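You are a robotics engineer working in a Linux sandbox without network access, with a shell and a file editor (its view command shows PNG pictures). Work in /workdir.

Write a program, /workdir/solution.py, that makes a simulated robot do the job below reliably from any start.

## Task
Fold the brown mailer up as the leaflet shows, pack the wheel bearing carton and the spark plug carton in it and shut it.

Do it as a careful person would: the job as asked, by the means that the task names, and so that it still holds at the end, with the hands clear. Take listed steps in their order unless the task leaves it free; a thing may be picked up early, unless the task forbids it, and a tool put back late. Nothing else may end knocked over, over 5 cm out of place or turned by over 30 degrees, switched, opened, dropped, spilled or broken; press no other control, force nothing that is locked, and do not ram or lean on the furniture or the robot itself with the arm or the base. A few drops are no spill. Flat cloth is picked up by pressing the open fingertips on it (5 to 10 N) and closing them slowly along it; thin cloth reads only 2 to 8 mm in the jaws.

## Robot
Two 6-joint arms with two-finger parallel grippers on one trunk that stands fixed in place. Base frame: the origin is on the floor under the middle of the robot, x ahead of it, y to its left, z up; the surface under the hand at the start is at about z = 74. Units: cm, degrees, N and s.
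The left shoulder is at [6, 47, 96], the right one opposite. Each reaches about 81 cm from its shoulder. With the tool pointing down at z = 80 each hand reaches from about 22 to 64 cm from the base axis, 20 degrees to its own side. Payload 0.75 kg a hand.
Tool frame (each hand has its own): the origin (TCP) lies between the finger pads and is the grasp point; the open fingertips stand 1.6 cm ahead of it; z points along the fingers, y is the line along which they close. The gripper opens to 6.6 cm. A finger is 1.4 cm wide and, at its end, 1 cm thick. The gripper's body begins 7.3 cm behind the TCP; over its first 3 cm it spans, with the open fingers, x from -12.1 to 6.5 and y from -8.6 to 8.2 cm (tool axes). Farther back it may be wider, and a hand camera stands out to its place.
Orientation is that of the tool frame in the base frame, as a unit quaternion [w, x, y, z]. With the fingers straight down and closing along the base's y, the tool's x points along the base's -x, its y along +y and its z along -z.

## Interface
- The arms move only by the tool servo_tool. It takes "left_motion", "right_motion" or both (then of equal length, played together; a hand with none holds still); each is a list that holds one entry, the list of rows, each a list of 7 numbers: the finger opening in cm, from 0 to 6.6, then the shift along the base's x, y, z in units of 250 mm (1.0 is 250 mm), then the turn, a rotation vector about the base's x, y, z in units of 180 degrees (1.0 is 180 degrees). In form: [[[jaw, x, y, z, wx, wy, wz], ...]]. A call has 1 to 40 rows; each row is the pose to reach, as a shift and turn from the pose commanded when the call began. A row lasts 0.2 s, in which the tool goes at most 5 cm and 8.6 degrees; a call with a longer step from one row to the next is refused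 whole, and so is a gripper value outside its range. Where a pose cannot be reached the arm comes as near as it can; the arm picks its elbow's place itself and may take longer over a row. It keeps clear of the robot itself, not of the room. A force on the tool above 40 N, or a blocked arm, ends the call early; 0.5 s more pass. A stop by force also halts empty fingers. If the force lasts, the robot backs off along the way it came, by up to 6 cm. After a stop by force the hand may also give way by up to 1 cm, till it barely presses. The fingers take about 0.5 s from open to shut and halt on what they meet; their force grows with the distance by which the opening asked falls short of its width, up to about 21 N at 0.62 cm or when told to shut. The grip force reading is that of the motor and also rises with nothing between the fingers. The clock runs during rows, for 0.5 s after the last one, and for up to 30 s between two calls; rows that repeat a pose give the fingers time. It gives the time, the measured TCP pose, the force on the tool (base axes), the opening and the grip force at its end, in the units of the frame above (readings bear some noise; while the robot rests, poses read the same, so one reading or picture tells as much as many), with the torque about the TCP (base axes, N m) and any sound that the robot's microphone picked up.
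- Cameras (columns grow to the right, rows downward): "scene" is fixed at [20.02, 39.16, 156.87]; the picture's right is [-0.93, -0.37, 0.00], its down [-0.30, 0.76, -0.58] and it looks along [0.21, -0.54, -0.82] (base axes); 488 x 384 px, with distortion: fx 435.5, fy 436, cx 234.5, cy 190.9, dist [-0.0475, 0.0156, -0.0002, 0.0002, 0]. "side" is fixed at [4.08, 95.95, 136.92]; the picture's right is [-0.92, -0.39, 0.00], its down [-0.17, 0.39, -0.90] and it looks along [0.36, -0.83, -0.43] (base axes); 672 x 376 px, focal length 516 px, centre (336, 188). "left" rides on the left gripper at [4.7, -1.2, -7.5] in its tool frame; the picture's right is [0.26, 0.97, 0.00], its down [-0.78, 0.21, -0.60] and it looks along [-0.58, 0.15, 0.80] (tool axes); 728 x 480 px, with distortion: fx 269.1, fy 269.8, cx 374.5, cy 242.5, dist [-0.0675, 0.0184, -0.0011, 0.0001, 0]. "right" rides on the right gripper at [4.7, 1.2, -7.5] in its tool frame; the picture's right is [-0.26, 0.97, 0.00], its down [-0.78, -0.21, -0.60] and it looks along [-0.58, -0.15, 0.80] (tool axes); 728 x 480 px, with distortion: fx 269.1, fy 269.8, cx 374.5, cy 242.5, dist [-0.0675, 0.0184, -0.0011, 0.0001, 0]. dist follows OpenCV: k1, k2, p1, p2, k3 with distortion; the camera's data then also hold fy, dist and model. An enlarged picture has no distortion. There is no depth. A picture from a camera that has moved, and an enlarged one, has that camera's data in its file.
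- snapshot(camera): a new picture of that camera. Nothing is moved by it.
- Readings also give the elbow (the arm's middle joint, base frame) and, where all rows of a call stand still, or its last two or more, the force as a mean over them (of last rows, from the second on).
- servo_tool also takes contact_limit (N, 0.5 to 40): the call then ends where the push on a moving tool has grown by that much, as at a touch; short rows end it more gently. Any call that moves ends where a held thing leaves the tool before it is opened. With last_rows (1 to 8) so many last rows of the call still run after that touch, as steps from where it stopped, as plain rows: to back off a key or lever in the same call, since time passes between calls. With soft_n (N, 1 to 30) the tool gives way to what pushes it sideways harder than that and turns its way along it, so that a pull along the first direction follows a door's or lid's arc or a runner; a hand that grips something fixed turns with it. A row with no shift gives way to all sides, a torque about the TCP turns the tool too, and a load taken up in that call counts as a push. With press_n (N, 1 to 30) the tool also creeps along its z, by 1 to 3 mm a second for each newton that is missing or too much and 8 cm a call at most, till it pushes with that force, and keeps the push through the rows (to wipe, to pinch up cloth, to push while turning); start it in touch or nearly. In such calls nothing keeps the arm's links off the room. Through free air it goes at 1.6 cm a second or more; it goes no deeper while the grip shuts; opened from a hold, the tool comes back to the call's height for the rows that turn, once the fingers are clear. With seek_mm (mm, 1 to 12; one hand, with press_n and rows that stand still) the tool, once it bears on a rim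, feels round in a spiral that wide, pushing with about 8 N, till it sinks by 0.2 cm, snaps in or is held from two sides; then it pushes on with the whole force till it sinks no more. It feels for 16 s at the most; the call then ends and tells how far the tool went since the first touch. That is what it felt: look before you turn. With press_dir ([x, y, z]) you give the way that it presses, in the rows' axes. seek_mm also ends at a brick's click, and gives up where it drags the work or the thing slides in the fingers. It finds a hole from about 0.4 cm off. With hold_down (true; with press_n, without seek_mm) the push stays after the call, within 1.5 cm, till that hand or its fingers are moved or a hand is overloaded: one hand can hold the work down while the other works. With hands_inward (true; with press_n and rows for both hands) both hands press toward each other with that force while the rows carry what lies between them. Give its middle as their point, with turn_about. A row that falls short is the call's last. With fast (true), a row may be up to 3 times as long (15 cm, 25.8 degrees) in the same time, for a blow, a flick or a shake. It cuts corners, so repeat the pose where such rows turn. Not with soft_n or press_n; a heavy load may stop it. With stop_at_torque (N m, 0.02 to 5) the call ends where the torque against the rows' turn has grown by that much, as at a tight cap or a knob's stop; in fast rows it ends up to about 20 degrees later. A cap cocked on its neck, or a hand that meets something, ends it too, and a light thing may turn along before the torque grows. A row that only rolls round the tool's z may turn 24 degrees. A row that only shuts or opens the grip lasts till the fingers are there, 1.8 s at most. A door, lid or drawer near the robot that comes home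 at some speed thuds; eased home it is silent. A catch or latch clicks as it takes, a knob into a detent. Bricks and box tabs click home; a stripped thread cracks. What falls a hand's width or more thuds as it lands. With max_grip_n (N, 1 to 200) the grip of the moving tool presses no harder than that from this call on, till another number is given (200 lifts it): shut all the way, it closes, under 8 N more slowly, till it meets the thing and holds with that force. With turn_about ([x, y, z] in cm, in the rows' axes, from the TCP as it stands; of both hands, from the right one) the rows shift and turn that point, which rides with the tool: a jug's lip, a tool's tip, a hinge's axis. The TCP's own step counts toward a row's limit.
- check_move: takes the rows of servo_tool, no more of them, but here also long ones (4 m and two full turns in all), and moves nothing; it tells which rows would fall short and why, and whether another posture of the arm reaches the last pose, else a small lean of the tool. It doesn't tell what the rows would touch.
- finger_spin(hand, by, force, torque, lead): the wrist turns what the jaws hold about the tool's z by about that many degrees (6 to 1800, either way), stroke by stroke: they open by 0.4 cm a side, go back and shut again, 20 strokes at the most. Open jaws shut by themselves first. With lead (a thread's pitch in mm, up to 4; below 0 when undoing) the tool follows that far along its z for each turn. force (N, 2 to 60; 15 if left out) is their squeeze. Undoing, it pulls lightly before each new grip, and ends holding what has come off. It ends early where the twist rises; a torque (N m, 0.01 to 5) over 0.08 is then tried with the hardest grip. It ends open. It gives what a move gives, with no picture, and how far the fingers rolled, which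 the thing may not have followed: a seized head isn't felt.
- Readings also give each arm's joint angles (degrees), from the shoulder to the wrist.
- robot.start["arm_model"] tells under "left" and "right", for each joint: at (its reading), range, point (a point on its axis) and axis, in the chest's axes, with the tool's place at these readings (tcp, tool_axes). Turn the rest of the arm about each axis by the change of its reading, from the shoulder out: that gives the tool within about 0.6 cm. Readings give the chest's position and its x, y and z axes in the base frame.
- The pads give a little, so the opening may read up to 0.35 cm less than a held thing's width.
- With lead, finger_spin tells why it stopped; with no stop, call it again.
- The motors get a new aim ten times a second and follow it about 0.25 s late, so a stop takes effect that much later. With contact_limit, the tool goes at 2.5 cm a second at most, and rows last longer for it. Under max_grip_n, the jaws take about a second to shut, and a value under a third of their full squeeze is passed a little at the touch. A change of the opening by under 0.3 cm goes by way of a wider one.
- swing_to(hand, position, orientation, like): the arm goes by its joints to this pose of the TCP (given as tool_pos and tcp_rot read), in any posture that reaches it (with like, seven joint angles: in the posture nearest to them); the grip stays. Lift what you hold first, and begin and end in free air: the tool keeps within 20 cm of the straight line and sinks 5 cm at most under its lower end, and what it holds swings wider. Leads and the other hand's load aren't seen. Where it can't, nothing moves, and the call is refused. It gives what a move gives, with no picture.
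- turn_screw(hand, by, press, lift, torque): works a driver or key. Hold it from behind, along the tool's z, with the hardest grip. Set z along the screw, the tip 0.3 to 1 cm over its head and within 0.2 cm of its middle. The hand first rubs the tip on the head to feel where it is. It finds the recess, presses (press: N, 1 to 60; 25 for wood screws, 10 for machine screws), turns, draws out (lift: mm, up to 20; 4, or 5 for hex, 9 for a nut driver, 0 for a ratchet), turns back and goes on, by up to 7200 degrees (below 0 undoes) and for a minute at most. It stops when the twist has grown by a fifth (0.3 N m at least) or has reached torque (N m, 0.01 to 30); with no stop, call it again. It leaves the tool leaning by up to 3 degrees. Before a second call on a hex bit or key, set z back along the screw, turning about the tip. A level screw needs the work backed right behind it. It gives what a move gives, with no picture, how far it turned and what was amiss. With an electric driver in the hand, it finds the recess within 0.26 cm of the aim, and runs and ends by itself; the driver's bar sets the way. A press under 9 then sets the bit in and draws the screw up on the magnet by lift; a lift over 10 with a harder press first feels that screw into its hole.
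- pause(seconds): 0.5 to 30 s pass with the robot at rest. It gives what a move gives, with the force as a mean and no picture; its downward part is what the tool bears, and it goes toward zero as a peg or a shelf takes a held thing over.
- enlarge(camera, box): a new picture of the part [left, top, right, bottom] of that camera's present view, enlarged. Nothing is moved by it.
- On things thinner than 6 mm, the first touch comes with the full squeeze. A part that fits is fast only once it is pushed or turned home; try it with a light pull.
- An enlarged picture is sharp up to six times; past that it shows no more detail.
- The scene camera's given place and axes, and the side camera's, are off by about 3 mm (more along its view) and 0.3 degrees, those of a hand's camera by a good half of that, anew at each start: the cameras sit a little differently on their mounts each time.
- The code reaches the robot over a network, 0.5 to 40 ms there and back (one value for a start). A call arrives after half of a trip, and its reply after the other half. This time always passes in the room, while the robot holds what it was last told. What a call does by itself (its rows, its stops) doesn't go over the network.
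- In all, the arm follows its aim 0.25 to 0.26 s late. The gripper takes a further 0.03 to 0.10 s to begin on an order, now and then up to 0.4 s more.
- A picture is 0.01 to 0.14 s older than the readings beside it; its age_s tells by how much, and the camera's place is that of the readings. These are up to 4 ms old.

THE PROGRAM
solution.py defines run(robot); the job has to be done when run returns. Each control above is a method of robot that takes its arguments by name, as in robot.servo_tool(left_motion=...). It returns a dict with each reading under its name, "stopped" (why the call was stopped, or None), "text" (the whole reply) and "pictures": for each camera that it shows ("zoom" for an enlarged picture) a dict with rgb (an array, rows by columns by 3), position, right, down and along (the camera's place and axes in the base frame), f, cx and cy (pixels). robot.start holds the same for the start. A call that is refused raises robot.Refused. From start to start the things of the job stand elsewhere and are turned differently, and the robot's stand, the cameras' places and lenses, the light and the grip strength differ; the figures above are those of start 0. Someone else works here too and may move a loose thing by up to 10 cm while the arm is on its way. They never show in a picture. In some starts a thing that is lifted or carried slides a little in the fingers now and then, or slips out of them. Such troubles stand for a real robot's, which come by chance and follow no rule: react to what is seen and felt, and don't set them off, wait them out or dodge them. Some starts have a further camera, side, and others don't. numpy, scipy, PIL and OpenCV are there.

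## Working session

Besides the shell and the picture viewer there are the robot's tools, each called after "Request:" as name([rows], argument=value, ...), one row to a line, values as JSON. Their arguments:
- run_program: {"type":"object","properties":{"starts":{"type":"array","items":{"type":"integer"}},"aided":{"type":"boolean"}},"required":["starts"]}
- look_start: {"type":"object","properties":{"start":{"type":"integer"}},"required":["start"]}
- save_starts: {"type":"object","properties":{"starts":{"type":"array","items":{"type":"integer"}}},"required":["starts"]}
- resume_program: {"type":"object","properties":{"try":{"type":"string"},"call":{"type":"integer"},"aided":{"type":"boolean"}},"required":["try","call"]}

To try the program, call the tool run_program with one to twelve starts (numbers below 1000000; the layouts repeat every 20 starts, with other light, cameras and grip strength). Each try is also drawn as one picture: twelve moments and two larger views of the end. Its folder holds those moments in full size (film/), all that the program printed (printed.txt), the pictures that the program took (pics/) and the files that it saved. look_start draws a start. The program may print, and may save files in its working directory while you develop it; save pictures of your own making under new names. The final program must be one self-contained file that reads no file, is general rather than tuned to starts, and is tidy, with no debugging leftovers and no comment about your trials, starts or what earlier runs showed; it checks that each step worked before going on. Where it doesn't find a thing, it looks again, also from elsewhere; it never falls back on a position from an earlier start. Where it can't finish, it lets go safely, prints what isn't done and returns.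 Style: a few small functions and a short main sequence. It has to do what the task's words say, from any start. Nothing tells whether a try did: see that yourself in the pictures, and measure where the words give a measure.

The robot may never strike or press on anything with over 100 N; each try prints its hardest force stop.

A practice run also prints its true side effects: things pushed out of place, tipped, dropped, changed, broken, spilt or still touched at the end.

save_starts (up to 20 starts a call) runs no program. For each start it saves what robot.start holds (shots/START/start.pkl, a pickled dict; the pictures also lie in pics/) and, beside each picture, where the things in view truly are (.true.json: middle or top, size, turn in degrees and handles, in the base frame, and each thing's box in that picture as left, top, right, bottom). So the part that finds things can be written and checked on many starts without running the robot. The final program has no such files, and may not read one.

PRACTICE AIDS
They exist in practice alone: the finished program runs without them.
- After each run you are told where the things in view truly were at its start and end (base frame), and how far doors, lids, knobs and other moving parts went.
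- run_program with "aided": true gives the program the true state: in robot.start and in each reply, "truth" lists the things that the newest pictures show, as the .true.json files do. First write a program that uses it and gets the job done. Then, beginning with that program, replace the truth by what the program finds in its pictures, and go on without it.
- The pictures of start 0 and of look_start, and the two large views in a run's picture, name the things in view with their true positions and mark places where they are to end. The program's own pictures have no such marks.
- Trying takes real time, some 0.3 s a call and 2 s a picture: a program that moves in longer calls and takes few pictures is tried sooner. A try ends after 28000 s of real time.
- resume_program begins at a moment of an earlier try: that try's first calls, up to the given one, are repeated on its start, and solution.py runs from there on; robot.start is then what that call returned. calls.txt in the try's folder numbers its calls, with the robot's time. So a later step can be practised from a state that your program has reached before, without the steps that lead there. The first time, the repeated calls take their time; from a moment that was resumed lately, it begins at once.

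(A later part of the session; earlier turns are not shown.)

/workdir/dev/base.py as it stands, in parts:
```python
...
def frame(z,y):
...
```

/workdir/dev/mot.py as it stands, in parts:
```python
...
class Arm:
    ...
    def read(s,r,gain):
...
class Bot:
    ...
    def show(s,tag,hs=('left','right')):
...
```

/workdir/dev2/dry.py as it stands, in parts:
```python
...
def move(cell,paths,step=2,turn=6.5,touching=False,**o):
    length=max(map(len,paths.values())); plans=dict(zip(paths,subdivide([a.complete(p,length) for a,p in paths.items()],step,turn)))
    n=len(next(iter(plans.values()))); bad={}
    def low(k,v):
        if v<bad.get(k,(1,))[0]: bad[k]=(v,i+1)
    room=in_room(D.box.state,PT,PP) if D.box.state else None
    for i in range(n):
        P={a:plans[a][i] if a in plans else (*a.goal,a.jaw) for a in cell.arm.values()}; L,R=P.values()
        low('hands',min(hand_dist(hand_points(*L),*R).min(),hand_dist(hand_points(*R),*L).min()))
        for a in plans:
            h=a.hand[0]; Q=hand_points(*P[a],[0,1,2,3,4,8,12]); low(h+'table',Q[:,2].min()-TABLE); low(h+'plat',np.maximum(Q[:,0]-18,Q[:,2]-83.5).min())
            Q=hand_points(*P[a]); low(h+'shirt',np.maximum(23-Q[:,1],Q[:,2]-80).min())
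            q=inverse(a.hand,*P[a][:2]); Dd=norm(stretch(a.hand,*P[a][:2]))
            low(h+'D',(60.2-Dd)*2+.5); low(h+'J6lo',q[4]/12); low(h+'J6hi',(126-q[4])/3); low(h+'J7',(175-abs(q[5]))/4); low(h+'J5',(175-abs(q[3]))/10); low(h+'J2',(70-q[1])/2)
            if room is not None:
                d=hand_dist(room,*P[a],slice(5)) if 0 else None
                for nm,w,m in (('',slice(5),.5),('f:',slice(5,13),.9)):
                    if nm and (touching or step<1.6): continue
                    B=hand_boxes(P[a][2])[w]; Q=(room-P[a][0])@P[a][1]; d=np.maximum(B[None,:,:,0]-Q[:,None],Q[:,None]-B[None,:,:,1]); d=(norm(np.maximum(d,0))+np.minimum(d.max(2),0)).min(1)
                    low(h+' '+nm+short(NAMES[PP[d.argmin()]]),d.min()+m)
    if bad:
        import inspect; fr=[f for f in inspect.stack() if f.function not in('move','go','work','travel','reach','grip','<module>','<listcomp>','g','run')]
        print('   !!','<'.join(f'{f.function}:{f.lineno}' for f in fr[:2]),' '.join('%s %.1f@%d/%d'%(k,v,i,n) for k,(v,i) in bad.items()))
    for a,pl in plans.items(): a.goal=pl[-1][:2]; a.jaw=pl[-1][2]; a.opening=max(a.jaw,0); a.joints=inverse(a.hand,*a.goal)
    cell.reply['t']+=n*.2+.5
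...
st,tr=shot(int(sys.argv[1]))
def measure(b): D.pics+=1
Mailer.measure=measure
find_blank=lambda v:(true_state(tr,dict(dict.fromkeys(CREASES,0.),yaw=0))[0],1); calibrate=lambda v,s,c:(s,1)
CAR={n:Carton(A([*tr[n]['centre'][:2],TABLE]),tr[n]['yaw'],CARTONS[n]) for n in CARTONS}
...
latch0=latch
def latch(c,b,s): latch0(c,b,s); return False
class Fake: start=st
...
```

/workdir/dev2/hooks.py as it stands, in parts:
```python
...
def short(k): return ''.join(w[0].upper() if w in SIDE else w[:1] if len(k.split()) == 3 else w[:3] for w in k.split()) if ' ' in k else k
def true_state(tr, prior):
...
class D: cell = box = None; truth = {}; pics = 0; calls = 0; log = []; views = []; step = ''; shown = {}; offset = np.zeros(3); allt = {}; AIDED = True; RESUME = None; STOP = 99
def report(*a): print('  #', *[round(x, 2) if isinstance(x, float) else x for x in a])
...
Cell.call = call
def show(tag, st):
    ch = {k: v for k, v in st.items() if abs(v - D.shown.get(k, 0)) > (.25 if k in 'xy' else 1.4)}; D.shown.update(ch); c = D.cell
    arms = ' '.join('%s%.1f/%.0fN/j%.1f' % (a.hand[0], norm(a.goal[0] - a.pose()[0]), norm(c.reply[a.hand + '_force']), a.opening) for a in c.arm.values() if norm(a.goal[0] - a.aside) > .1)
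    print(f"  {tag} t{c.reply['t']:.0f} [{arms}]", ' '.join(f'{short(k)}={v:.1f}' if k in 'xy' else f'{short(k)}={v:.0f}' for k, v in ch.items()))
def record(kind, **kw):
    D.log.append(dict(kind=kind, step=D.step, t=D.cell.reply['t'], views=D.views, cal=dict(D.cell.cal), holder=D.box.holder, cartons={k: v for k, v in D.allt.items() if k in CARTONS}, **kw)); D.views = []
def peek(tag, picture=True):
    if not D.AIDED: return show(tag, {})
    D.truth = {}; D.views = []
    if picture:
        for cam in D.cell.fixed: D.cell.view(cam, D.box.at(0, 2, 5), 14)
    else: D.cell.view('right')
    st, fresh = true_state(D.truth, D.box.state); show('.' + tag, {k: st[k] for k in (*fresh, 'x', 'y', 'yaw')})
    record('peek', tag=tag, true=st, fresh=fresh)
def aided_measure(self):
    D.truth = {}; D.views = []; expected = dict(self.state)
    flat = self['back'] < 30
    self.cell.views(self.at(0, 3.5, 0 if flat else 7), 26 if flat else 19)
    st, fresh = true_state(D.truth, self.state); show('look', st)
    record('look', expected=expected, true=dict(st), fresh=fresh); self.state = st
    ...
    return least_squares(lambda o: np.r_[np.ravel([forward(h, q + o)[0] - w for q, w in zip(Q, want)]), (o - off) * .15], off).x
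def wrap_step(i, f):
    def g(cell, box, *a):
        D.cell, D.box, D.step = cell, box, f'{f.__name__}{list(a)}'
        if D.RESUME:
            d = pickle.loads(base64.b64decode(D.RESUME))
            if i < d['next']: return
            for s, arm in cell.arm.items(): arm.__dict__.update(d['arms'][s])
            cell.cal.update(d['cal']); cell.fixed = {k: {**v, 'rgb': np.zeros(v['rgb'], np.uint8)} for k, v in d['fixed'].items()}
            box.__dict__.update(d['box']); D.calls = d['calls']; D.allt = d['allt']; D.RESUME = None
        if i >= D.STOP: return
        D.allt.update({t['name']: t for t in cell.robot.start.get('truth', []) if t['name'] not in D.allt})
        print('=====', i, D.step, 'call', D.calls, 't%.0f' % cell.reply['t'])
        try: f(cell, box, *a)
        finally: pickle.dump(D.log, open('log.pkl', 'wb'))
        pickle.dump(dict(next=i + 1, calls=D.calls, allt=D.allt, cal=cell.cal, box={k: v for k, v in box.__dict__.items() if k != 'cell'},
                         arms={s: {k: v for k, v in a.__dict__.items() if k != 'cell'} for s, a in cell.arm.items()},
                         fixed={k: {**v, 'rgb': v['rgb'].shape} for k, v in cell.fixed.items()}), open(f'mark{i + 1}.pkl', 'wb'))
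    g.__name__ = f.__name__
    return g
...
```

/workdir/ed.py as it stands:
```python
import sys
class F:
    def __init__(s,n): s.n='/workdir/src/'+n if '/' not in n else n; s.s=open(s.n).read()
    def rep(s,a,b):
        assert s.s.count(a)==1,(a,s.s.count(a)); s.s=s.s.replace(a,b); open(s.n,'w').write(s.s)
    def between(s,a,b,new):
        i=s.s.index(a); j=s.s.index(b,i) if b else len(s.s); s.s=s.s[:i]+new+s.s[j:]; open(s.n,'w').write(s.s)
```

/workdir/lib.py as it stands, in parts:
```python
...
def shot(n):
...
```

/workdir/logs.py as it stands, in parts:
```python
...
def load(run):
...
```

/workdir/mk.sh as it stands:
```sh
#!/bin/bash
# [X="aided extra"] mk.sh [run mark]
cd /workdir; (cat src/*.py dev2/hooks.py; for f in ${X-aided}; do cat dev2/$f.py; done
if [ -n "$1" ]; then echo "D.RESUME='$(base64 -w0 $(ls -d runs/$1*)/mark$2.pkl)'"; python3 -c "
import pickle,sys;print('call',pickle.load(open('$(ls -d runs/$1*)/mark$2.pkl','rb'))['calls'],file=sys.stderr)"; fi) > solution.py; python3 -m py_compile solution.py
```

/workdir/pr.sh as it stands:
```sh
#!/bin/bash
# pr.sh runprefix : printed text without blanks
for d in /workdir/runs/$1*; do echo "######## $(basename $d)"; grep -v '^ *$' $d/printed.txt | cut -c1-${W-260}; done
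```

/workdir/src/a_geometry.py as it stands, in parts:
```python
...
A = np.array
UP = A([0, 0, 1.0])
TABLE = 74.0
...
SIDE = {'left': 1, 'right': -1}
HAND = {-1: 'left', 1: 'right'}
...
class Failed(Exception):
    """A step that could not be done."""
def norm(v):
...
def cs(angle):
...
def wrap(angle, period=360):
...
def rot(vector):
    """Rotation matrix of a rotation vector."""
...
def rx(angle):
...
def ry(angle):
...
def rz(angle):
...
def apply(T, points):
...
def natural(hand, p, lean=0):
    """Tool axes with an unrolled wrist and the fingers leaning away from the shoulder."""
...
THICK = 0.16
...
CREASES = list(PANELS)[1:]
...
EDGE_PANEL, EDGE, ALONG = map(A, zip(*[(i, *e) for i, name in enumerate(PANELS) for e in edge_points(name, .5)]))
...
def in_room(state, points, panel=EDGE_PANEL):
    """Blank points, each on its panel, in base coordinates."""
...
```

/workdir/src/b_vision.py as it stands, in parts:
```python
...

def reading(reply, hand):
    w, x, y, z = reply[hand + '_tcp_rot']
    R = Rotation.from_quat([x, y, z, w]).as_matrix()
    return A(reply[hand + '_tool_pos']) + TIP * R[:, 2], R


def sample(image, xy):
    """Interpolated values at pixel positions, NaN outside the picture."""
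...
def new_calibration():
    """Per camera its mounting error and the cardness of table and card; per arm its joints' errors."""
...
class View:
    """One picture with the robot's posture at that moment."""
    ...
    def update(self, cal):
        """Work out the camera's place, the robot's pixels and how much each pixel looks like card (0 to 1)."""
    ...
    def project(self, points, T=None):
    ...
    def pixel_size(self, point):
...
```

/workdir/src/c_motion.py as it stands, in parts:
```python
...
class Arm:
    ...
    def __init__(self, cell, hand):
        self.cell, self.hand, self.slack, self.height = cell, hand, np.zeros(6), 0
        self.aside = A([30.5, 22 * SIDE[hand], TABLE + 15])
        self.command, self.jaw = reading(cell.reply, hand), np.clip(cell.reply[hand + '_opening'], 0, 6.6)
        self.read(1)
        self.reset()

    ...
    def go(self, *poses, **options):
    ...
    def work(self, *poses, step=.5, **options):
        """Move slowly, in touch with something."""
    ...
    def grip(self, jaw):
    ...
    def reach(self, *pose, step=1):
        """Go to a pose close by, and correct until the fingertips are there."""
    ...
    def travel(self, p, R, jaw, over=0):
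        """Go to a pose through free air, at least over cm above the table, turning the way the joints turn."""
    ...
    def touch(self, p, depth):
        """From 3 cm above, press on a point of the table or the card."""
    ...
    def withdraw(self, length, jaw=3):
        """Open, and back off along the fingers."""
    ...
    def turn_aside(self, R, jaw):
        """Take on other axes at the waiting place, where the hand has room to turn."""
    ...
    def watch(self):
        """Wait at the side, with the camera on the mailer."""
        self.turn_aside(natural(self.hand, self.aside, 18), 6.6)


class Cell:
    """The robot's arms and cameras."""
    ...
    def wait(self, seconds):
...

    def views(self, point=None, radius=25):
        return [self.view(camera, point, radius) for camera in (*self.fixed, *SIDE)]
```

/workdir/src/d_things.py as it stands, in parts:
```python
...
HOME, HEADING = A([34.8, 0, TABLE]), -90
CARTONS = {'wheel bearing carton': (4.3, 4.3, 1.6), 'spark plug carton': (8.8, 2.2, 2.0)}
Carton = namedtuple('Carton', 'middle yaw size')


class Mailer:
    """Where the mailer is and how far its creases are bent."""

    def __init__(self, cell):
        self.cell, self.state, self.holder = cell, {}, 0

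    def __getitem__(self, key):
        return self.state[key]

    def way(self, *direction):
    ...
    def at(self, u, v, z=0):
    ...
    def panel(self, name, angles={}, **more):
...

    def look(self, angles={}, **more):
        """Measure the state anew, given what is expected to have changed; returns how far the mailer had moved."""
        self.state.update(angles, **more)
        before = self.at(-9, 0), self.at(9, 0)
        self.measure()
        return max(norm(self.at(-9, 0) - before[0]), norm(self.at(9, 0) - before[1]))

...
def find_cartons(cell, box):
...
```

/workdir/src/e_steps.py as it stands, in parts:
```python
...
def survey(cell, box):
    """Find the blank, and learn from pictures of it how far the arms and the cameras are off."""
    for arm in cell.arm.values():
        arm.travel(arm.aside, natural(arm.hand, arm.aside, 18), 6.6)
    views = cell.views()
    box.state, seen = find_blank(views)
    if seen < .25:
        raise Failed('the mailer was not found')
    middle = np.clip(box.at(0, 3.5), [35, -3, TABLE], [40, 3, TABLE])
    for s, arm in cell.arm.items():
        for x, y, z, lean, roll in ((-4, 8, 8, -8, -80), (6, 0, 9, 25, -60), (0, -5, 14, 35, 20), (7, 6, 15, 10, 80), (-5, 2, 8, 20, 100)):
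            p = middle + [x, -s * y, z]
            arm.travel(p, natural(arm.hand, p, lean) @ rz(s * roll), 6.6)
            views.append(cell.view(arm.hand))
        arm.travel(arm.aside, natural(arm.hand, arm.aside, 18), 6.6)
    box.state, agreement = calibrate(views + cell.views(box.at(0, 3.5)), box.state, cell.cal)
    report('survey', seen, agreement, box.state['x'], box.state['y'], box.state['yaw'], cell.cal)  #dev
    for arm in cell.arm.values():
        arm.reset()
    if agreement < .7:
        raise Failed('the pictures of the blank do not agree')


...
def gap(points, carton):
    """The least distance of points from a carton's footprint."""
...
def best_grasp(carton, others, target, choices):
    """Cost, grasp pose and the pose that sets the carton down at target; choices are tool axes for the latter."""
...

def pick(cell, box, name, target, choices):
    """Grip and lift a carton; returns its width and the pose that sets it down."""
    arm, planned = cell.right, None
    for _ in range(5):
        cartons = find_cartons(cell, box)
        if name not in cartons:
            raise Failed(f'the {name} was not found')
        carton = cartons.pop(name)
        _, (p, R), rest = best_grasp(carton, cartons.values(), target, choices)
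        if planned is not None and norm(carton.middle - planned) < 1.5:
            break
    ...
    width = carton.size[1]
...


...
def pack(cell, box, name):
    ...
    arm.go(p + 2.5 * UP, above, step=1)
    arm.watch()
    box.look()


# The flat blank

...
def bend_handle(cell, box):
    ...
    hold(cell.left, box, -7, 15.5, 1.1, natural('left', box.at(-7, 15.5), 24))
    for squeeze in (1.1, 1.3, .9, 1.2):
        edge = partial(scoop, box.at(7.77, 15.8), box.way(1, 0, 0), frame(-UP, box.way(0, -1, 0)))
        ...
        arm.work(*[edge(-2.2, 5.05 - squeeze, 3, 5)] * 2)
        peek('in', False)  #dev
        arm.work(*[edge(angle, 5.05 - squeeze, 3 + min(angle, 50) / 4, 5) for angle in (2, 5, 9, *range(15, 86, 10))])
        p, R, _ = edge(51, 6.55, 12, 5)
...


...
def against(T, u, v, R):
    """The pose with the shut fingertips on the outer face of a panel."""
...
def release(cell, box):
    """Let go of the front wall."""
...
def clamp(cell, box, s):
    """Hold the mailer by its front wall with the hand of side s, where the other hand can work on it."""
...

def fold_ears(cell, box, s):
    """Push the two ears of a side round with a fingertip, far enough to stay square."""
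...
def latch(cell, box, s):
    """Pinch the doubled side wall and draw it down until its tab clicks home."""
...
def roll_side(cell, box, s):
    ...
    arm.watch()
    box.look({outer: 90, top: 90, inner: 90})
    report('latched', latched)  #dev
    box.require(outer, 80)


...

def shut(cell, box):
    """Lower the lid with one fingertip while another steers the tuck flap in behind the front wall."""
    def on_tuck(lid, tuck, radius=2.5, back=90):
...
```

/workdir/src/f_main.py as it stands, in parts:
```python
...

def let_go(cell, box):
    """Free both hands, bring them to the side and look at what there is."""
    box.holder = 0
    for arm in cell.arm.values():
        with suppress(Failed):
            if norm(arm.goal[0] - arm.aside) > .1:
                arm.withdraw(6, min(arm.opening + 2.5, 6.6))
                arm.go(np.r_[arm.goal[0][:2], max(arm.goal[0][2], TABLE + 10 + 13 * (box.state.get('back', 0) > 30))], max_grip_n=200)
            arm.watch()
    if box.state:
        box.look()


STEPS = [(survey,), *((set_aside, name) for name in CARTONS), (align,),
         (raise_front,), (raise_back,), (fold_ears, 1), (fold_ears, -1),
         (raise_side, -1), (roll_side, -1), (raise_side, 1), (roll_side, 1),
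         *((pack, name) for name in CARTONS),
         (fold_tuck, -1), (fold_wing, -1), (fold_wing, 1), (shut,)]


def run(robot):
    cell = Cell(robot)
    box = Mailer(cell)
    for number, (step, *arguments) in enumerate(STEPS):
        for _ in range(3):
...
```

View /workdir/pics/m.png

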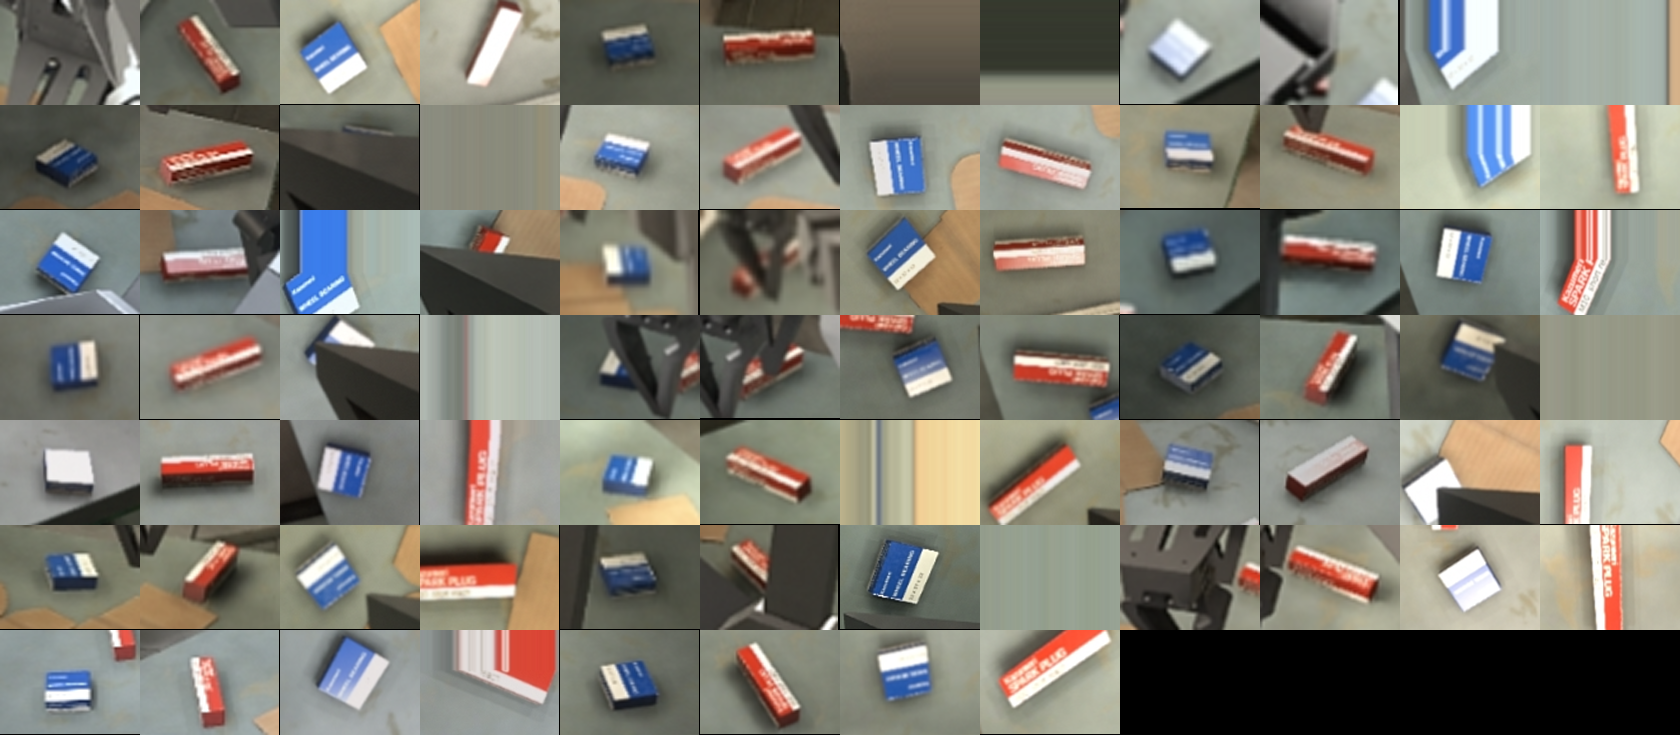

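```bash
cd /workdir && cat > /tmp/e3.py <<'EOF'
import sys; sys.path.insert(0,'/workdir')
from ed import F
f=F('b_vision.py')
f.s+='''

def blueness(rgb):
    return np.clip((rgb[..., 2] - rgb[..., 0]) / (rgb.sum(-1) + 25) / .08 - 1, 0, 1)


def redness(rgb):
    red, green, blue = np.moveaxis(rgb, -1, 0)
    return np.clip((red - green - np.maximum(green - blue, 0)) / (rgb.sum(-1) + 25) / .08 - .6, 0, 1)


def carton_score(views, colours, size, poses):
    """For each pose (x, y, yaw) of a carton: how much of its colour and of its top's edges the pictures show."""
    half, line = A(size[:2]) / 2, np.linspace(-.8, .8, 5)
    face = A(list(product(line, line))) * half
    sides = A([(-1, 0), (1, 0), (0, -1), (0, 1)])
    rim, out = A([(side + t * side[::-1]) * half for side in sides for t in line]), np.repeat(sides, 5, 0)
    points, (c, s) = np.r_[face, rim - .2 * out, rim + .2 * out], cs(poses[:, 2:])
    x, y = poses[:, :1] + c * points[:, 0] - s * points[:, 1], poses[:, 1:2] + s * points[:, 0] + c * points[:, 1]
    room, score = np.stack([x, y, 0 * x + TABLE + size[2]], -1), 0
    for view, colour in zip(views, colours):
        pixels = view.project(room)
        seen = sample(view.robot, pixels) < .5
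        inner, outer = np.split(np.log(sample(view.rgb, pixels[:, 25:]) + 15), 2, 1)
        edges = np.nan_to_num(np.minimum(norm(inner - outer), .6) * seen[:, 25:45] * seen[:, 45:]).mean(1)
        inside = np.nan_to_num(sample(colour, pixels[:, :25]) * seen[:, :25]).mean(1)
        score = score + (edges + .6 * np.minimum(inside, .6)) * min(.06 / view.pixel_size(room[0, 0]), 1) ** .5
    return score


def find_carton(views, size, tint):
    """A carton's place, from its colour and its edges; None if no picture shows it."""
    ground = np.stack([*np.meshgrid(np.arange(19, 72, .5), np.arange(-46, 13, .5)), np.full((118, 106), TABLE + size[2])], -1)
    colours, votes = [tint(view.rgb) for view in views], 0
    for view, colour in zip(views, colours):
        pixels = view.project(ground)
        votes = votes + np.nan_to_num(np.maximum(sample(colour, pixels) - .15, -.15) * (1 - sample(view.robot, pixels)))
    votes = cv2.GaussianBlur(votes, (0, 0), 2.2)
    if votes.max() < .15:
        return None
    pose = ground.reshape(-1, 3)[votes.argmax()] * [1, 1, 0]
    for shift, turn, n in ((3, 90, 15), (.5, 12, 7), (.15, 4, 7)):
        poses = pose + A(list(product(*(np.linspace(-d, d, n) for d in (shift, shift, turn)))))
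        pose = poses[carton_score(views, colours, size, poses).argmax()]
    return Carton(A([*pose[:2], TABLE]), pose[2], size)
'''
f.rep("def reading(reply, hand):","Carton = namedtuple('Carton', 'middle yaw size')\n\n\ndef reading(reply, hand):")
EOF
python3 /tmp/e3.py; cat > dev2/ct.py <<'EOF'
exec(open('/workdir/lib.py').read())
for n in range(20):
    st,tr=shot(n); cal=new_calibration(); vs=[View(c,p,st,cal) for c,p in st['pictures'].items()]; out=[]
    for sub in (vs,vs[:3]):
      for k,size,tint in (('wheel bearing carton',(4.3,4.3,1.6),blueness),('spark plug carton',(8.8,2.2,2.0),redness)):
        t=time.time(); c=find_carton(sub,size,tint); t=time.time()-t
        out.append('None' if c is None else '%5.1f %5.1f %4.0f'%(*(c.middle[:2]-tr[k]['centre'][:2]),wrap(c.yaw-tr[k]['yaw'],90 if size[0]<5 else 180)))
    print(n,' | '.join(out),'%.2f'%t)
EOF
OMP_NUM_THREADS=1 python3 dev2/ct.py
```

```text
0   0.2  -1.5    5 |  -0.9   0.4    6 |  -0.3  -1.2   32 | None 0.03
1  -0.1   0.7   -2 |  -1.5   0.6  -33 |  -0.1   0.7   -3 |  -1.5   0.6  -33 0.14
2   0.0   0.7   -3 |   2.1   1.8   -3 |   3.0   4.3    9 |   3.2   2.9   10 0.15
3  -0.9   0.5   31 |   0.2   0.1   -0 |  -0.1   1.2    0 |  -0.5   0.7   -1 0.15
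4   0.1   0.3    1 |   0.4  -0.5    0 |   0.4  -1.2    0 |   0.6  -0.7    4 0.18
5   0.5  -0.7    4 |  -2.4   0.7  -18 |   0.5  -0.7    4 |  -2.4   0.8  -17 0.16
6  -2.3   1.3   -4 |  -1.4   2.2  -11 |  -2.4   1.3   -3 | None 0.03
7  -1.0  -0.8    6 |  -1.1  -0.8    1 |  -0.9  -0.7   -3 |  -1.4  -0.6   -2 0.14
8  -0.1   0.9   -5 |   0.5  -2.8  -31 |  -0.1   0.9   -5 |   0.5  -2.8  -31 0.12
9  -0.3   0.1   -0 |  -0.4  -0.5    7 |  -0.4   0.4   -0 |  -0.4   0.4    1 0.19
10   0.2   1.1   -2 |   0.3   1.1   -2 |   0.2   1.1    2 |   0.4   1.1    2 0.29
11  -0.8  -0.8    7 | None |  -0.4  -0.3   13 | None 0.03
12  -0.4  -0.2    1 |  -0.4  -0.7   -5 |  -0.4  -0.2    1 |  -0.4  -0.7   -5 0.13
13  -0.4  -1.6  -32 |  -0.5   0.1    0 |  -0.8  -1.7   -2 |   0.6  -1.9    3 0.12
14   0.4   0.5    0 |   0.0  -0.0   -5 |   0.6   0.4    2 |  -0.9  -1.3  -25 0.13
15   0.3  -0.8    3 |  -0.8  -1.8    1 |  -0.7  -2.0    2 |  -0.4  -2.4    3 0.12
16  -0.7  -0.9    3 |   0.3   5.0    1 |  -0.7  -0.9    3 | None 0.02
17 None |   1.3   1.2  -50 | None |   1.8   1.7  -51 0.12
18  -0.6   0.2   -4 |   1.3   1.8   -2 |  -0.6   0.2   -4 |   1.8   2.2    2 0.11
19  -0.1  -0.3    1 |  -0.3  -0.2    2 |  -0.4  -0.3   -1 |  -0.9  -0.0   -5 0.11
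```

```bash
cd /workdir && cat dev2/x_hook.py; W=150 ./pr.sh 047_start0 | awk '/===== 4/,0' | head -40
```

```text
def quick_cartons(cell, box):
    cell.view('scene')
    return {n: Carton(A([*D.allt[n]['centre'][:2], TABLE]), D.allt[n]['yaw'], s) for n, s in CARTONS.items()}
def quick_measure(self):
    D.truth = {}; self.cell.view('scene'); self.cell.view('right'); self.state = true_state(D.truth, self.state)[0]; show('look', self.state)
find_cartons = quick_cartons; Mailer.measure = quick_measure
def experiment(cell, box):
    import random
    arm = cell.right; rnd = random.Random(int(box['x'] * 1000))
    hold(cell.left, box, -7, 15.5, 1.1, natural('left', box.at(-7, 15.5), 24)); box.look()
    combos = [(v, lean) for v in (('P', .4), ('P', .65), ('P', .9), ('A', 4, 2), ('A', 4, 4), ('A', 7, 2), ('B', .7, 2), ('B', .7, 4)) for lean in (0, 6)]
    for v, lean in rnd.sample(combos, 16) + rnd.sample(combos, 16):
        try:
            axes = rot(box.way(1, 0, 0) * lean) @ frame(-UP, box.way(0, -1, 0))
            edge = partial(scoop, box.at(7.77, 15.8, .012 * lean), box.way(1, 0, 0), axes)
            p, R, _ = edge(0, 5.65, 3, 6.6)
            arm.go((p + 2 * UP, R, 6.6), max_grip_n=200); arm.touch(p, .15)
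            if v[0] == 'A': arm.work(*[(None, None, 0)] * 8, max_grip_n=v[1])
            else: arm.work(*[edge(-2.2, 5.05 - v[1], 3, 5)] * 2)
            g0, o0 = cell.reply['right_finger_force'], arm.opening
            p = arm.goal[0]
            if v[0] == 'P': arm.work(p + .3 * UP, p + .5 * UP, p + .75 * UP, p + 1.0 * UP, *[p + 1.0 * UP] * 4)
            else:
                arm.work(*[(None, None, 0)] * 4, max_grip_n=v[2])
                g0, o0 = cell.reply['right_finger_force'], arm.opening
                arm.work(p + .3 * UP, p + .5 * UP, p + .75 * UP, p + 1.0 * UP, *[p + 1.0 * UP] * 4)
            D.truth = {}; cell.view('right'); t = D.truth.get('brown mailer right lid wing', {}); box.state = true_state(D.truth, box.state)[0]
            print('TRIAL', ''.join(map(str, v)), lean, t.get('now'), t.get('centre', [0] * 3)[2], 'g%.1f %.1f o%.1f %.1f z%.2f F%.0f x%.1f y%.1f' % (g0, cell.reply['right_finger_force'], o0, arm.opening, arm.pose()[0][2] - TABLE, norm(cell.reply['right_force']), box['x'], box['y']))
            box.state['right wing'] = 0
        except Failed as e: print('TRIAL', ''.join(map(str, v)), lean, 'failed', str(e)[:90])
    arm.go((arm.goal[0] + 3 * UP, None, 6.6), max_grip_n=200)
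STEPS = STEPS[:4] + [(experiment,)]
```

```bash
cd /workdir && cat > /tmp/e4.py <<'EOF'
import sys; sys.path.insert(0,'/workdir')
from ed import F
f=F('c_motion.py')
f.rep("""        self.aside = A([30.5, 22 * SIDE[hand], TABLE + 15])
""","""        self.aside, self.load = A([35, 21 * SIDE[hand], TABLE + 22]), None
""")
f.rep("self.turn_aside(natural(self.hand, self.aside, 18), 6.6)","self.turn_aside(rx(-24 * SIDE[self.hand]) @ frame(-UP, [0, SIDE[self.hand], 0]), 6.6)")
f.between("    def views(self",None,'''    def views(self, point=None, radius=25, hands=SIDE):
        return [self.view(camera, point, radius) for camera in (*self.fixed, *hands)]
''')
f=F('d_things.py')
f.between("CARTONS =","class Mailer",'''CARTONS = {'wheel bearing carton': ((4.3, 4.3, 1.6), blueness), 'spark plug carton': ((8.8, 2.2, 2.0), redness)}


''')
f.between("    def look(self",None,'''    def holds(self, carton):
        return carton is not None and (abs((carton.middle - self.at(0, 0)) @ rz(self['yaw'])) < [8, 4.6, 1]).all()

    def look(self, angles={}, **more):
        """Measure the state anew, given what is expected to have changed; returns how far the mailer had moved."""
        self.state.update(angles, **more)
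        hands, flat = [hand for s, hand in HAND.items() if s != self.holder], self['back'] < 30
        before = A([self.at(-9, 0), self.at(9, 0)])
        self.measure(self.cell.views(self.at(0, 3.5, 0 if flat else 7), 27 if flat else 21, hands), {**angles, **more})
        return norm(A([self.at(-9, 0), self.at(9, 0)]) - before).max()

    def look_around(self):
        """Measure the whole state anew, from several places if need be; both hands must be free."""
        views = []
        for shift in ([0, 0, 0], [9, 0, 2], [-7, 0, 2]):
            for arm in self.cell.arm.values():
                arm.go(arm.aside + shift, step=3)
            views += self.cell.views()
            with suppress(Failed):
                return self.measure(views, CREASES)
            if self['back'] < 30:
                self.state.update({key: value for key, value in find_blank(views)[0].items() if key not in CREASES})
        self.measure(views, CREASES)

    def measure(self, views, changed):
        state, agreement = measure(views, self.state, self.cell.cal, changed)
        if agreement < .55:
            raise Failed('the mailer is not seen well enough')
        self.state = state

    def require(self, name, low, high=180):
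        if not low <= self[name] <= high:
            raise Failed(f'the {name} crease stands at {self[name]:.0f} degrees')
''')
f=F('e_steps.py')
f.rep("""    for arm in cell.arm.values():
        arm.travel(arm.aside, natural(arm.hand, arm.aside, 18), 6.6)
    views""","""    for arm in cell.arm.values():
        arm.watch()
    views""")
f.rep("""        arm.travel(arm.aside, natural(arm.hand, arm.aside, 18), 6.6)
    box.state""","""        arm.watch()
    box.state""")
f.between("def pick(","# The flat blank",'''def find_cartons(views):
    found = {name: find_carton(views, *looks) for name, looks in CARTONS.items()}
    return {name: carton for name, carton in found.items() if carton}


def look_for(cell, name):
    """The cartons that are seen from above the table's right side, the named one among them."""
    for x, y in ((42, -30), (32, -24), (50, -24), (40, -38)):
        cell.right.travel(A([x, y, TABLE + 23]), frame(-UP, [0, -1, 0]), 6.6, 23)
        cartons = find_cartons(cell.views(A([x, y + 6, TABLE]), 22, ['right']))
        if name in cartons:
            return cartons
    raise Failed(f'the {name} was not found')


def pick(cell, cartons, name, target, choices):
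    """Grip and lift a carton; returns the pose that sets it down."""
    arm, carton = cell.right, cartons[name]
    others = [other for key, other in cartons.items() if key != name]
    for _ in range(4):
        _, (p, R), rest = best_grasp(carton, others, target, choices)
        arm.travel(p + 7 * UP, R, 6.6, 8)
        planned, carton = carton, find_carton(cell.views(p, 14, ['right']), *CARTONS[name])
        if carton is None:
            break
        if norm(carton.middle - planned.middle) < 1.5:
            _, (p, R), rest = best_grasp(carton, others, target, choices)
            arm.travel(p + 3 * UP, R, min(carton.size[1] + 2.2, 6.6))
            arm.reach(p)
            arm.load = carton.size[1], p, R
            arm.grip(0)
            arm.go(p + 3 * UP, step=.7)
            report('gripped', name, arm.opening)  #dev
            check_grip(arm)
            return rest
    raise Failed(f'the {name} is not where it was seen')


def check_grip(arm):
    if abs(arm.opening - arm.load[0]) > .6:
        raise Failed('the carton is not in the fingers')


def set_down(arm, p, play):
    """Lower the carton to p and open the fingers by play."""
    arm.go(p, step=.7)
    arm.grip(min(arm.load[0] + play, 6.6))
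    arm.load = None


def set_aside(cell, box, name):
    """Put a carton where the mailer will not touch it."""
    arm, blank, cartons = cell.right, in_room(box.state, EDGE), look_for(cell, name)
    size = cartons[name].size
    spots = [A([x, -27, TABLE + .1]) for x in ((28, 55, 47) if size[0] < 5 else (47, 55, 29))]

    def room(spot):
        rim = A([spot + [x * size[0] / 2, y * (size[1] / 2 + 2), 0] for x in (-1, -.5, 0, .5, 1) for y in (-1, 0, 1)])
        return min([gap(blank, Carton(spot, 0, size)), 1.5] + [gap(rim, other) for key, other in cartons.items() if key != name])

    choices = [ry(lean) @ frame(-UP, [x, 0, 0]) for lean in range(-30, 31, 10) for x in (-1, 1)]
    p, R = pick(cell, cartons, name, max(spots, key=room), choices)
    arm.travel(p + 2.5 * UP, R, 0, 3.5)
    check_grip(arm)
    set_down(arm, p, 2)
    arm.go(p + 7 * UP)


def packed(cell, box, name):
    for arm in cell.arm.values():
        arm.watch()
    return box.holds(find_carton(cell.views(box.at(0, 0), 14), *CARTONS[name]))


def pack(cell, box, name):
    """Set a carton into the mailer, with the hand leaning clear of the open lid."""
    arm, long = cell.right, CARTONS[name][0][0] > 5
    centre(cell, box)
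    if packed(cell, box, name):
        return
    u, v, z, turn, tilt = (-2.9, 1.5, 1.2, 6, 25) if long else (3.1, -.4, .7, 0, 0)
    R = rz(turn) @ (frame(box.way(-.15, 0, -1), box.way(1, 0, 0)) if long else frame(box.way(0, .2, -1), box.way(0, 1, 0)))
    p, R = pick(cell, look_for(cell, name), name, box.at(u, v, z), [R])
    R, before = rot(box.way(1, 0, 0) * tilt) @ R, box.panel('base')
    arm.go(A([arm.goal[0][0], -28, TABLE + 5]), A([31, -28, TABLE + 5]), step=3)
    arm.travel(box.at(22, -6, 8), R, 0)
    if box.look() > 4:
        raise Failed('the mailer has been moved')
    shift = box.panel('base') @ np.linalg.inv(before)
    p, R = apply(shift, p), shift[:3, :3] @ R
    above = p + 6.3 * UP - box.way(0, 1, 0) * (2.8 if long else 1.2)
    arm.go((above, R))
    check_grip(arm)
    set_down(arm, p, .5)
    peek('placed')  #dev
    arm.go(above, above + box.way(1, -.3, .3) * 14, step=1.5)
    arm.watch()
    box.look()
    if not packed(cell, box, name):
        raise Failed(f'the {name} is not in the mailer')


''')
f.between("    for squeeze in (1.1","        peek('in'",'''    axes = rot(box.way(1, 0, 0) * 6) @ frame(-UP, box.way(0, -1, 0))
    box.look()
    for squeeze in (.7, .9, .6, .8) * 2:
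        edge = partial(scoop, box.at(7.77, 15.8, .07), box.way(1, 0, 0), axes)
        p, R, _ = edge(0, 5.65, 3, 6.6)
        arm.travel(p + 3 * UP, R, 6.6, 5)
        arm.touch(p, .15)
        arm.work(*[edge(-2.2, 5.05 - squeeze, 3, 5)] * 2)
''')
f.rep("        peek('in', False)  #dev\n","")
f.rep('''def fold_ears(''','''def centre(cell, box):
    """Leave the mailer standing free before the robot."""
    if norm(box.at(0, 0) - [37.5, 0, TABLE]) > 3 or abs(wrap(box['yaw'] - HEADING)) > 8:
        release(cell, box)
        clamp(cell, box, -1)
    release(cell, box)


def fold_ears(''')
f.rep("""    box.look({outer: 90, top: 90, inner: 90})
    report('latched', latched)  #dev
    box.require(outer, 80)
""","""    box.look(dict.fromkeys((outer, top, inner), 90 if latched else 50))
    report('latched', latched)  #dev
    box.require(outer, 80)
    if not latched:
        box.require(top, 70)
        box.require(inner, 70)
""")
f.between("def shut(",None,'''def on_tuck(box, lid, tuck, jaw=3.9):
    """The pose with the front finger on the tuck flap and the rear one over the lid; lid counts from upright."""
    T, lean = box.panel('tuck', lid=lid + 90 - box['back'], tuck=tuck), rot(box.way(1, 0, 0) * np.interp(lid, (40, 65), (0, 16)))
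    R = lean @ frame(box.way(.4, 0, -1), box.way(-1, 0, 0))
    return apply(T, [0, 22.45, 0]) - T[:3, 2] * (THICK / 2 + .6 * abs(T[:3, 2] @ R[:, 0])) + lean @ box.way(0, 1, 0) * jaw / 2, R, jaw


def on_lid(box, lid):
    """The pose with the rear finger on the middle of the lid and the front one clear of the front wall."""
    p = apply(box.panel('lid', lid=lid + 90 - box['back']), [0, 15, -THICK / 2])
    return p + .25 * UP - box.way(0, 1, 0) * 3.3, frame(box.way(.4, 0, -1), box.way(-1, 0, 0)), 6.6


def tuck_in(cell, box):
    """Bring the lid down with the tuck flap curled behind the front wall; the other hand keeps the mailer from sliding."""
    centre(cell, box)
    left, right = cell.left, cell.right
    p, R, jaw = on_tuck(box, box['back'] + box['lid'] - 90, box['tuck'])
    left.turn_aside(R, jaw)
    left.travel(p + 2.5 * UP, R, jaw, 22)
    left.work(*[on_tuck(box, *way) for way in ((0, 60), (2, 75), (8, 85), (20, 90), (32, 94))])
    box.look(lid=125 - box['back'], tuck=90)
    box.require('lid', 22)
    p, R, _ = against(box.panel('back'), .5, 8.8, frame(box.way(-.7, -.25, -.67), box.way(0, 1, 0)))
    right.turn_aside(R, 0)
    right.travel(p + box.way(1, .6, .6) * 7, R, 0, 12)
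    right.go(p + box.way(0, 1, 0) * 1.2, p, step=.7)
    for ways in (((36, 99), (41, 106), (46, 112)), ((53, 118), (60, 119), (66, 116))):
        left.work(*[on_tuck(box, *way) for way in ways], step=.4)
        peek(str(ways[-1]))  #dev
    left.work(on_lid(box, 70), on_lid(box, 76))
    peek('76')  #dev
    right.go(p + box.way(0, 1, 0), p + box.way(1, .6, .6) * 7, step=1)
    right.watch()


def shut(cell, box):
    """Tuck the flap in and press the lid home."""
    left = cell.left
    if box['lid'] < 45:
        tuck_in(cell, box)
    else:
        p, R, jaw = on_lid(box, box['back'] + box['lid'] - 90)
        left.turn_aside(R, jaw)
        left.travel(p + 2 * UP, R, jaw, 12)
    left.work(on_lid(box, 82), on_lid(box, 90), on_lid(box, 96), step=.3)
    peek('pressed')  #dev
    cell.wait(20)
    left.go(left.goal[0] + 4 * UP, step=.7)
    left.watch()
    cell.wait(5)
    box.look(lid=90, tuck=90)
    box.require('lid', 82)
''')
f=F('f_main.py')
f.between("def let_go","STEPS",'''def let_go(cell, box):
    """Put back a held carton, free both hands, bring them to the side and look at what there is."""
    box.holder = 0
    for arm in cell.arm.values():
        with suppress(Failed):
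            if arm.load and arm.opening > 1.5:
                _, p, R = arm.load
                arm.travel(A([31, -28, TABLE + 8]), arm.goal[1], 0, 9)
                arm.travel(p + 3 * UP, R, 0, 5)
                set_down(arm, p, 2)
        arm.load = None
        for _ in range(3):
            with suppress(Failed):
                if norm(arm.goal[0] - arm.aside) > .1:
                    arm.withdraw(6, min(arm.opening + 2.5, 6.6))
                    arm.go(np.r_[arm.goal[0][:2], max(arm.goal[0][2], TABLE + 10 + 12 * (box.state.get('back', 0) > 30))], max_grip_n=200)
                arm.watch()
                break
    with suppress(Failed):
        if box.state:
            box.look_around()


''')
f=F('/workdir/dev2/hooks.py')
f.between("def aided_measure","def wrap_step",'''_measure = Mailer.measure
def logged_measure(self, views, changed):
    expected = dict(self.state); t0 = time.process_time()
    st, ag = measure(views, self.state, self.cell.cal, changed); t0 = time.process_time() - t0
    true, fresh, err = {}, (), ''
    if D.AIDED:
        true, fresh = true_state(D.truth, st); e = {k: st[k] - true[k] for k in st}; e['x'] -= D.offset[0]; e['y'] -= D.offset[1]
        err = ' '.join(['e%.1f,%.1f,%.0f' % (e['x'], e['y'], e['yaw'])] * int(np.hypot(e['x'], e['y']) > .35 or abs(e['yaw']) > 2) + ['!%s=%.0f' % (short(k), true[k]) for k in fresh if abs(e[k]) > (7 if k[-3:] not in ('top', 'ner') else 20)])
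    show('look a%.0f' % (ag * 100), st, err)
    D.views = D.views[-len(views):]; record('look', expected=expected, changed=list(changed), found=st, true=true, fresh=fresh); D.truth = {}
    if ag < .55: raise Failed('the mailer is not seen well enough')
    self.state = st
_find_carton = find_carton
def find_carton(views, size, tint):
    c = _find_carton(views, size, tint); name = [k for k, v in CARTONS.items() if v[0] == size][0]; t = D.allt.get(name)
    if c and t: print('  carton', name[:5], c.middle[:2], 'err', c.middle[:2] - t['centre'][:2] - D.offset[:2], round(wrap(c.yaw - t['yaw'], 90 if size[0] < 5 else 180)), 'z', t['centre'][2], t.get('tilt') or '')
    else: print('  carton', name[:5], c and c.middle[:2], t and t['centre'])
    keep = D.views[-len(views):]; D.views = keep; record('cartons', name=name, found=c and tuple(c), state=dict(D.box.state)); D.views = keep
    return c
_calibrate = calibrate
def calibrate(views, state, cal):
    st, ag = _calibrate(views, state, cal); record('survey', state=dict(st))
    if D.AIDED:
        true = true_state(D.allt, st)[0]; D.offset = A([st[k] - true[k] for k in ('x', 'y', 'yaw')]); print('  survey error', D.offset)
    return st, ag
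_views = Cell.views
def fresh_views(self, *a, **k):
    D.truth = {}; return _views(self, *a, **k)
Cell.views = fresh_views; Mailer.measure = logged_measure
''')
f.between("def show(","def record",'''def show(tag, st, more=''):
    ch = {k: v for k, v in st.items() if abs(v - D.shown.get(k, 0)) > (.3 if k in 'xy' else 1.9 if k == 'yaw' else 4)}; D.shown.update(ch); c = D.cell
    arms = ' '.join('%s%.1f/%.0fN/j%.1f' % (a.hand[0], norm(a.goal[0] - a.pose()[0]), norm(c.reply[a.hand + '_force']), a.opening) for a in c.arm.values() if norm(a.goal[0] - a.aside) > .1)
    print(f"  {tag} t{c.reply['t']:.0f} [{arms}]", ' '.join(f'{short(k)}={v:.1f}' if k in 'xy' else f'{short(k)}={v:.0f}' for k, v in ch.items()), more)
''')
f.rep("D.calls = d['calls'];","D.calls = d['calls']; D.offset = d['offset'];")
f.rep("calls=D.calls,","calls=D.calls, offset=D.offset,")
f.rep("    if not D.AIDED: return show(tag, {})\n    D.truth = {}; D.views = []","    if not D.AIDED: return show(tag, {})\n    D.truth = {}; D.views = []")
f=F('/workdir/dev2/dry.py')
f.rep("def measure(b): D.pics+=1","def measure(b,*a): D.pics+=1")
f.between("CAR={","latch0=","""CAR={n:Carton(A([*tr[n]['centre'][:2],TABLE]),tr[n]['yaw'],CARTONS[n][0]) for n in CARTONS}
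find_carton=lambda v,size,tint:[c for c in CAR.values() if c.size==size][0]
_pick=pick
def pick(cell,cartons,name,target,choices):
    p,R=_pick(cell,cartons,name,target,choices); CAR[name]=Carton(target*[1,1,0]+TABLE*UP,np.degrees(np.arctan2(-R[0,1],R[1,1])),CARTONS[name][0]); print('   to',target,R[:,2],p); return p,R
""")
f.rep("def latch(c,b,s): latch0(c,b,s); return False","def latch(c,b,s): latch0(c,b,s); return True")
f.rep("if nm and (touching or step<1.6): continue","if nm and (touching or step<1.6) and 'pack' not in D.step: continue")
EOF
python3 /tmp/e4.py; echo "" > dev2/aided.py; ./mk.sh && python3 dev2/dry.py 10 2>&1 | cut -c1-200
```

```text
===== 0 survey[] call 0 t0
===== 1 set_aside['wheel bearing carton'] call 0 t52
   to [ 28.  -27.   74.1] [ 0.  0. -1.] [ 28.   -27.    74.55]
===== 2 set_aside['spark plug carton'] call 0 t68
   to [ 47.  -27.   74.1] [ 0.  0. -1.] [ 47.   -27.    74.55]
===== 3 align[] call 0 t86
===== 4 raise_front[] call 0 t128
   !! raise_front:1040 rplat -0.8@5/5
   !! raise_front:1041 rplat -0.5@1/3
   !! raise_front:1042 rplat 0.0@8/14 rJ7 0.1@10/14
   !! raise_front:1047 rJ7 0.3@3/5 rplat 0.5@3/5
   !! raise_front:1050 rtable 0.5@14/14
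===== 5 raise_back[] call 0 t235
   !! touch:616<hold:912 lplat 0.9@2/2
   !! touch:617<hold:912 lplat 0.5@4/4
   !! raise_back:1081 lplat 0.8@1/15 l f:front 0.4@1/15
   !! withdraw:622<raise_back:1090 r f:Rfe 0.8@1/5
===== 6 fold_ears[1] call 0 t318
   !! clamp:1134<fold_ears:1156 l Lwin 0.2@5/5
   !! clamp:1135<fold_ears:1156 l Lwin 0.2@2/2
   !! fold_ears:1166 r f:Rfe 0.2@1/8
===== 7 fold_ears[-1] call 0 t389
   !! fold_ears:1166 l f:Lfe 0.2@1/8 lshirt 0.7@7/8
   !! fold_ears:1166 lshirt 0.7@7/8
===== 8 raise_side[-1] call 0 t472
   !! raise_side:1182 lshirt 0.4@7/7
   !! raise_side:1183 lshirt -1.1@5/5
   !! raise_side:1184 lshirt -0.6@1/6
   !! raise_side:1185 lshirt -0.1@1/6
===== 9 roll_side[-1] call 0 t504
   !! latch:1225<latch:54 l Linn 0.9@10/10
   !! latch:1230<latch:54 l f:Lout 0.9@1/5
===== 10 raise_side[1] call 0 t555
   !! withdraw:622<release:1109 r f:Rfe 0.9@1/5
===== 11 roll_side[1] call 0 t615
   !! latch:1225<latch:54 r Rinn 0.9@10/10
   !! latch:1230<latch:54 r f:Rout 0.9@1/5
===== 12 pack['wheel bearing carton'] call 0 t665
   !! release:1108<centre:1145 l f:Ltop 0.6@1/2
   !! withdraw:622<release:1109 l f:Ltop 0.9@1/5
   to [37.1 -2.1 74.7] [ 0.2   0.   -0.98] [37.1  -2.1  75.23]
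   !! set_down:849<pack:896 r f:Rtop 0.7@1/2
===== 13 pack['spark plug carton'] call 0 t710
   to [39.   3.9 75.2] [-0.02  0.15 -0.99] [39.23  1.71 75.71]
   !! set_down:848<pack:896 r lid 0.4@10/10
   !! set_down:849<pack:896 r lid 0.4@1/2 r f:front 0.8@1/2
   !! pack:898 r lid 0.8@1/15 r f:front 0.9@1/15
===== 14 fold_tuck[-1] call 0 t741
   !! withdraw:622<fold_tuck:1288 l f:tuck 1.0@1/6
===== 15 fold_wing[-1] call 0 t785
   !! fold_wing:1304 l Lwin -0.6@26/27
   !! fold_wing:1307 l Lwin -0.4@1/19
===== 16 fold_wing[1] call 0 t820
   !! withdraw:622<release:1109 r f:Rfe 0.9@1/5
   !! clamp:1130<fold_wing:1296 l Lwin 0.8@4/4
   !! clamp:1130<fold_wing:1296 l Lwin 0.8@1/1
   !! clamp:1130<fold_wing:1296 l Lwin 0.8@1/1
   !! clamp:1130<fold_wing:1296 l Lwin 0.8@1/1
   !! clamp:1131<fold_wing:1296 l Lwin 0.8@1/2
   !! fold_wing:1304 r Rwin -0.6@26/27
   !! fold_wing:1307 r Rwin -0.4@1/19
===== 17 shut[] call 0 t882
   !! release:1108<centre:1145 l Lwin 0.5@1/2
   !! withdraw:622<release:1109 l Lwin 0.7@1/5 l f:Lfe 0.9@1/5
   !! tuck_in:1333<shut:1353 l tuck 1.0@23/23
   !! tuck_in:1338<shut:1353 rJ7 -1.1@58/59
   !! tuck_in:1339<shut:1353 rJ7 -1.2@10/12
   !! tuck_in:1343<shut:1353 l lid 0.8@4/4
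   !! tuck_in:1345<shut:1353 rJ7 -1.2@2/9
   !! turn_aside:627<watch:633 rJ7 -1.2@1/10
   !! shut:1358 l lid 0.5@2/7 l tuck 0.0@7/7
   !! shut:1361 l tuck 0.4@1/6 l lid 0.6@2/6
   !! turn_aside:627<watch:633 l f:lid 0.7@1/10
The mailer is packed and shut.
looks 50 t 977.4000000000005
```

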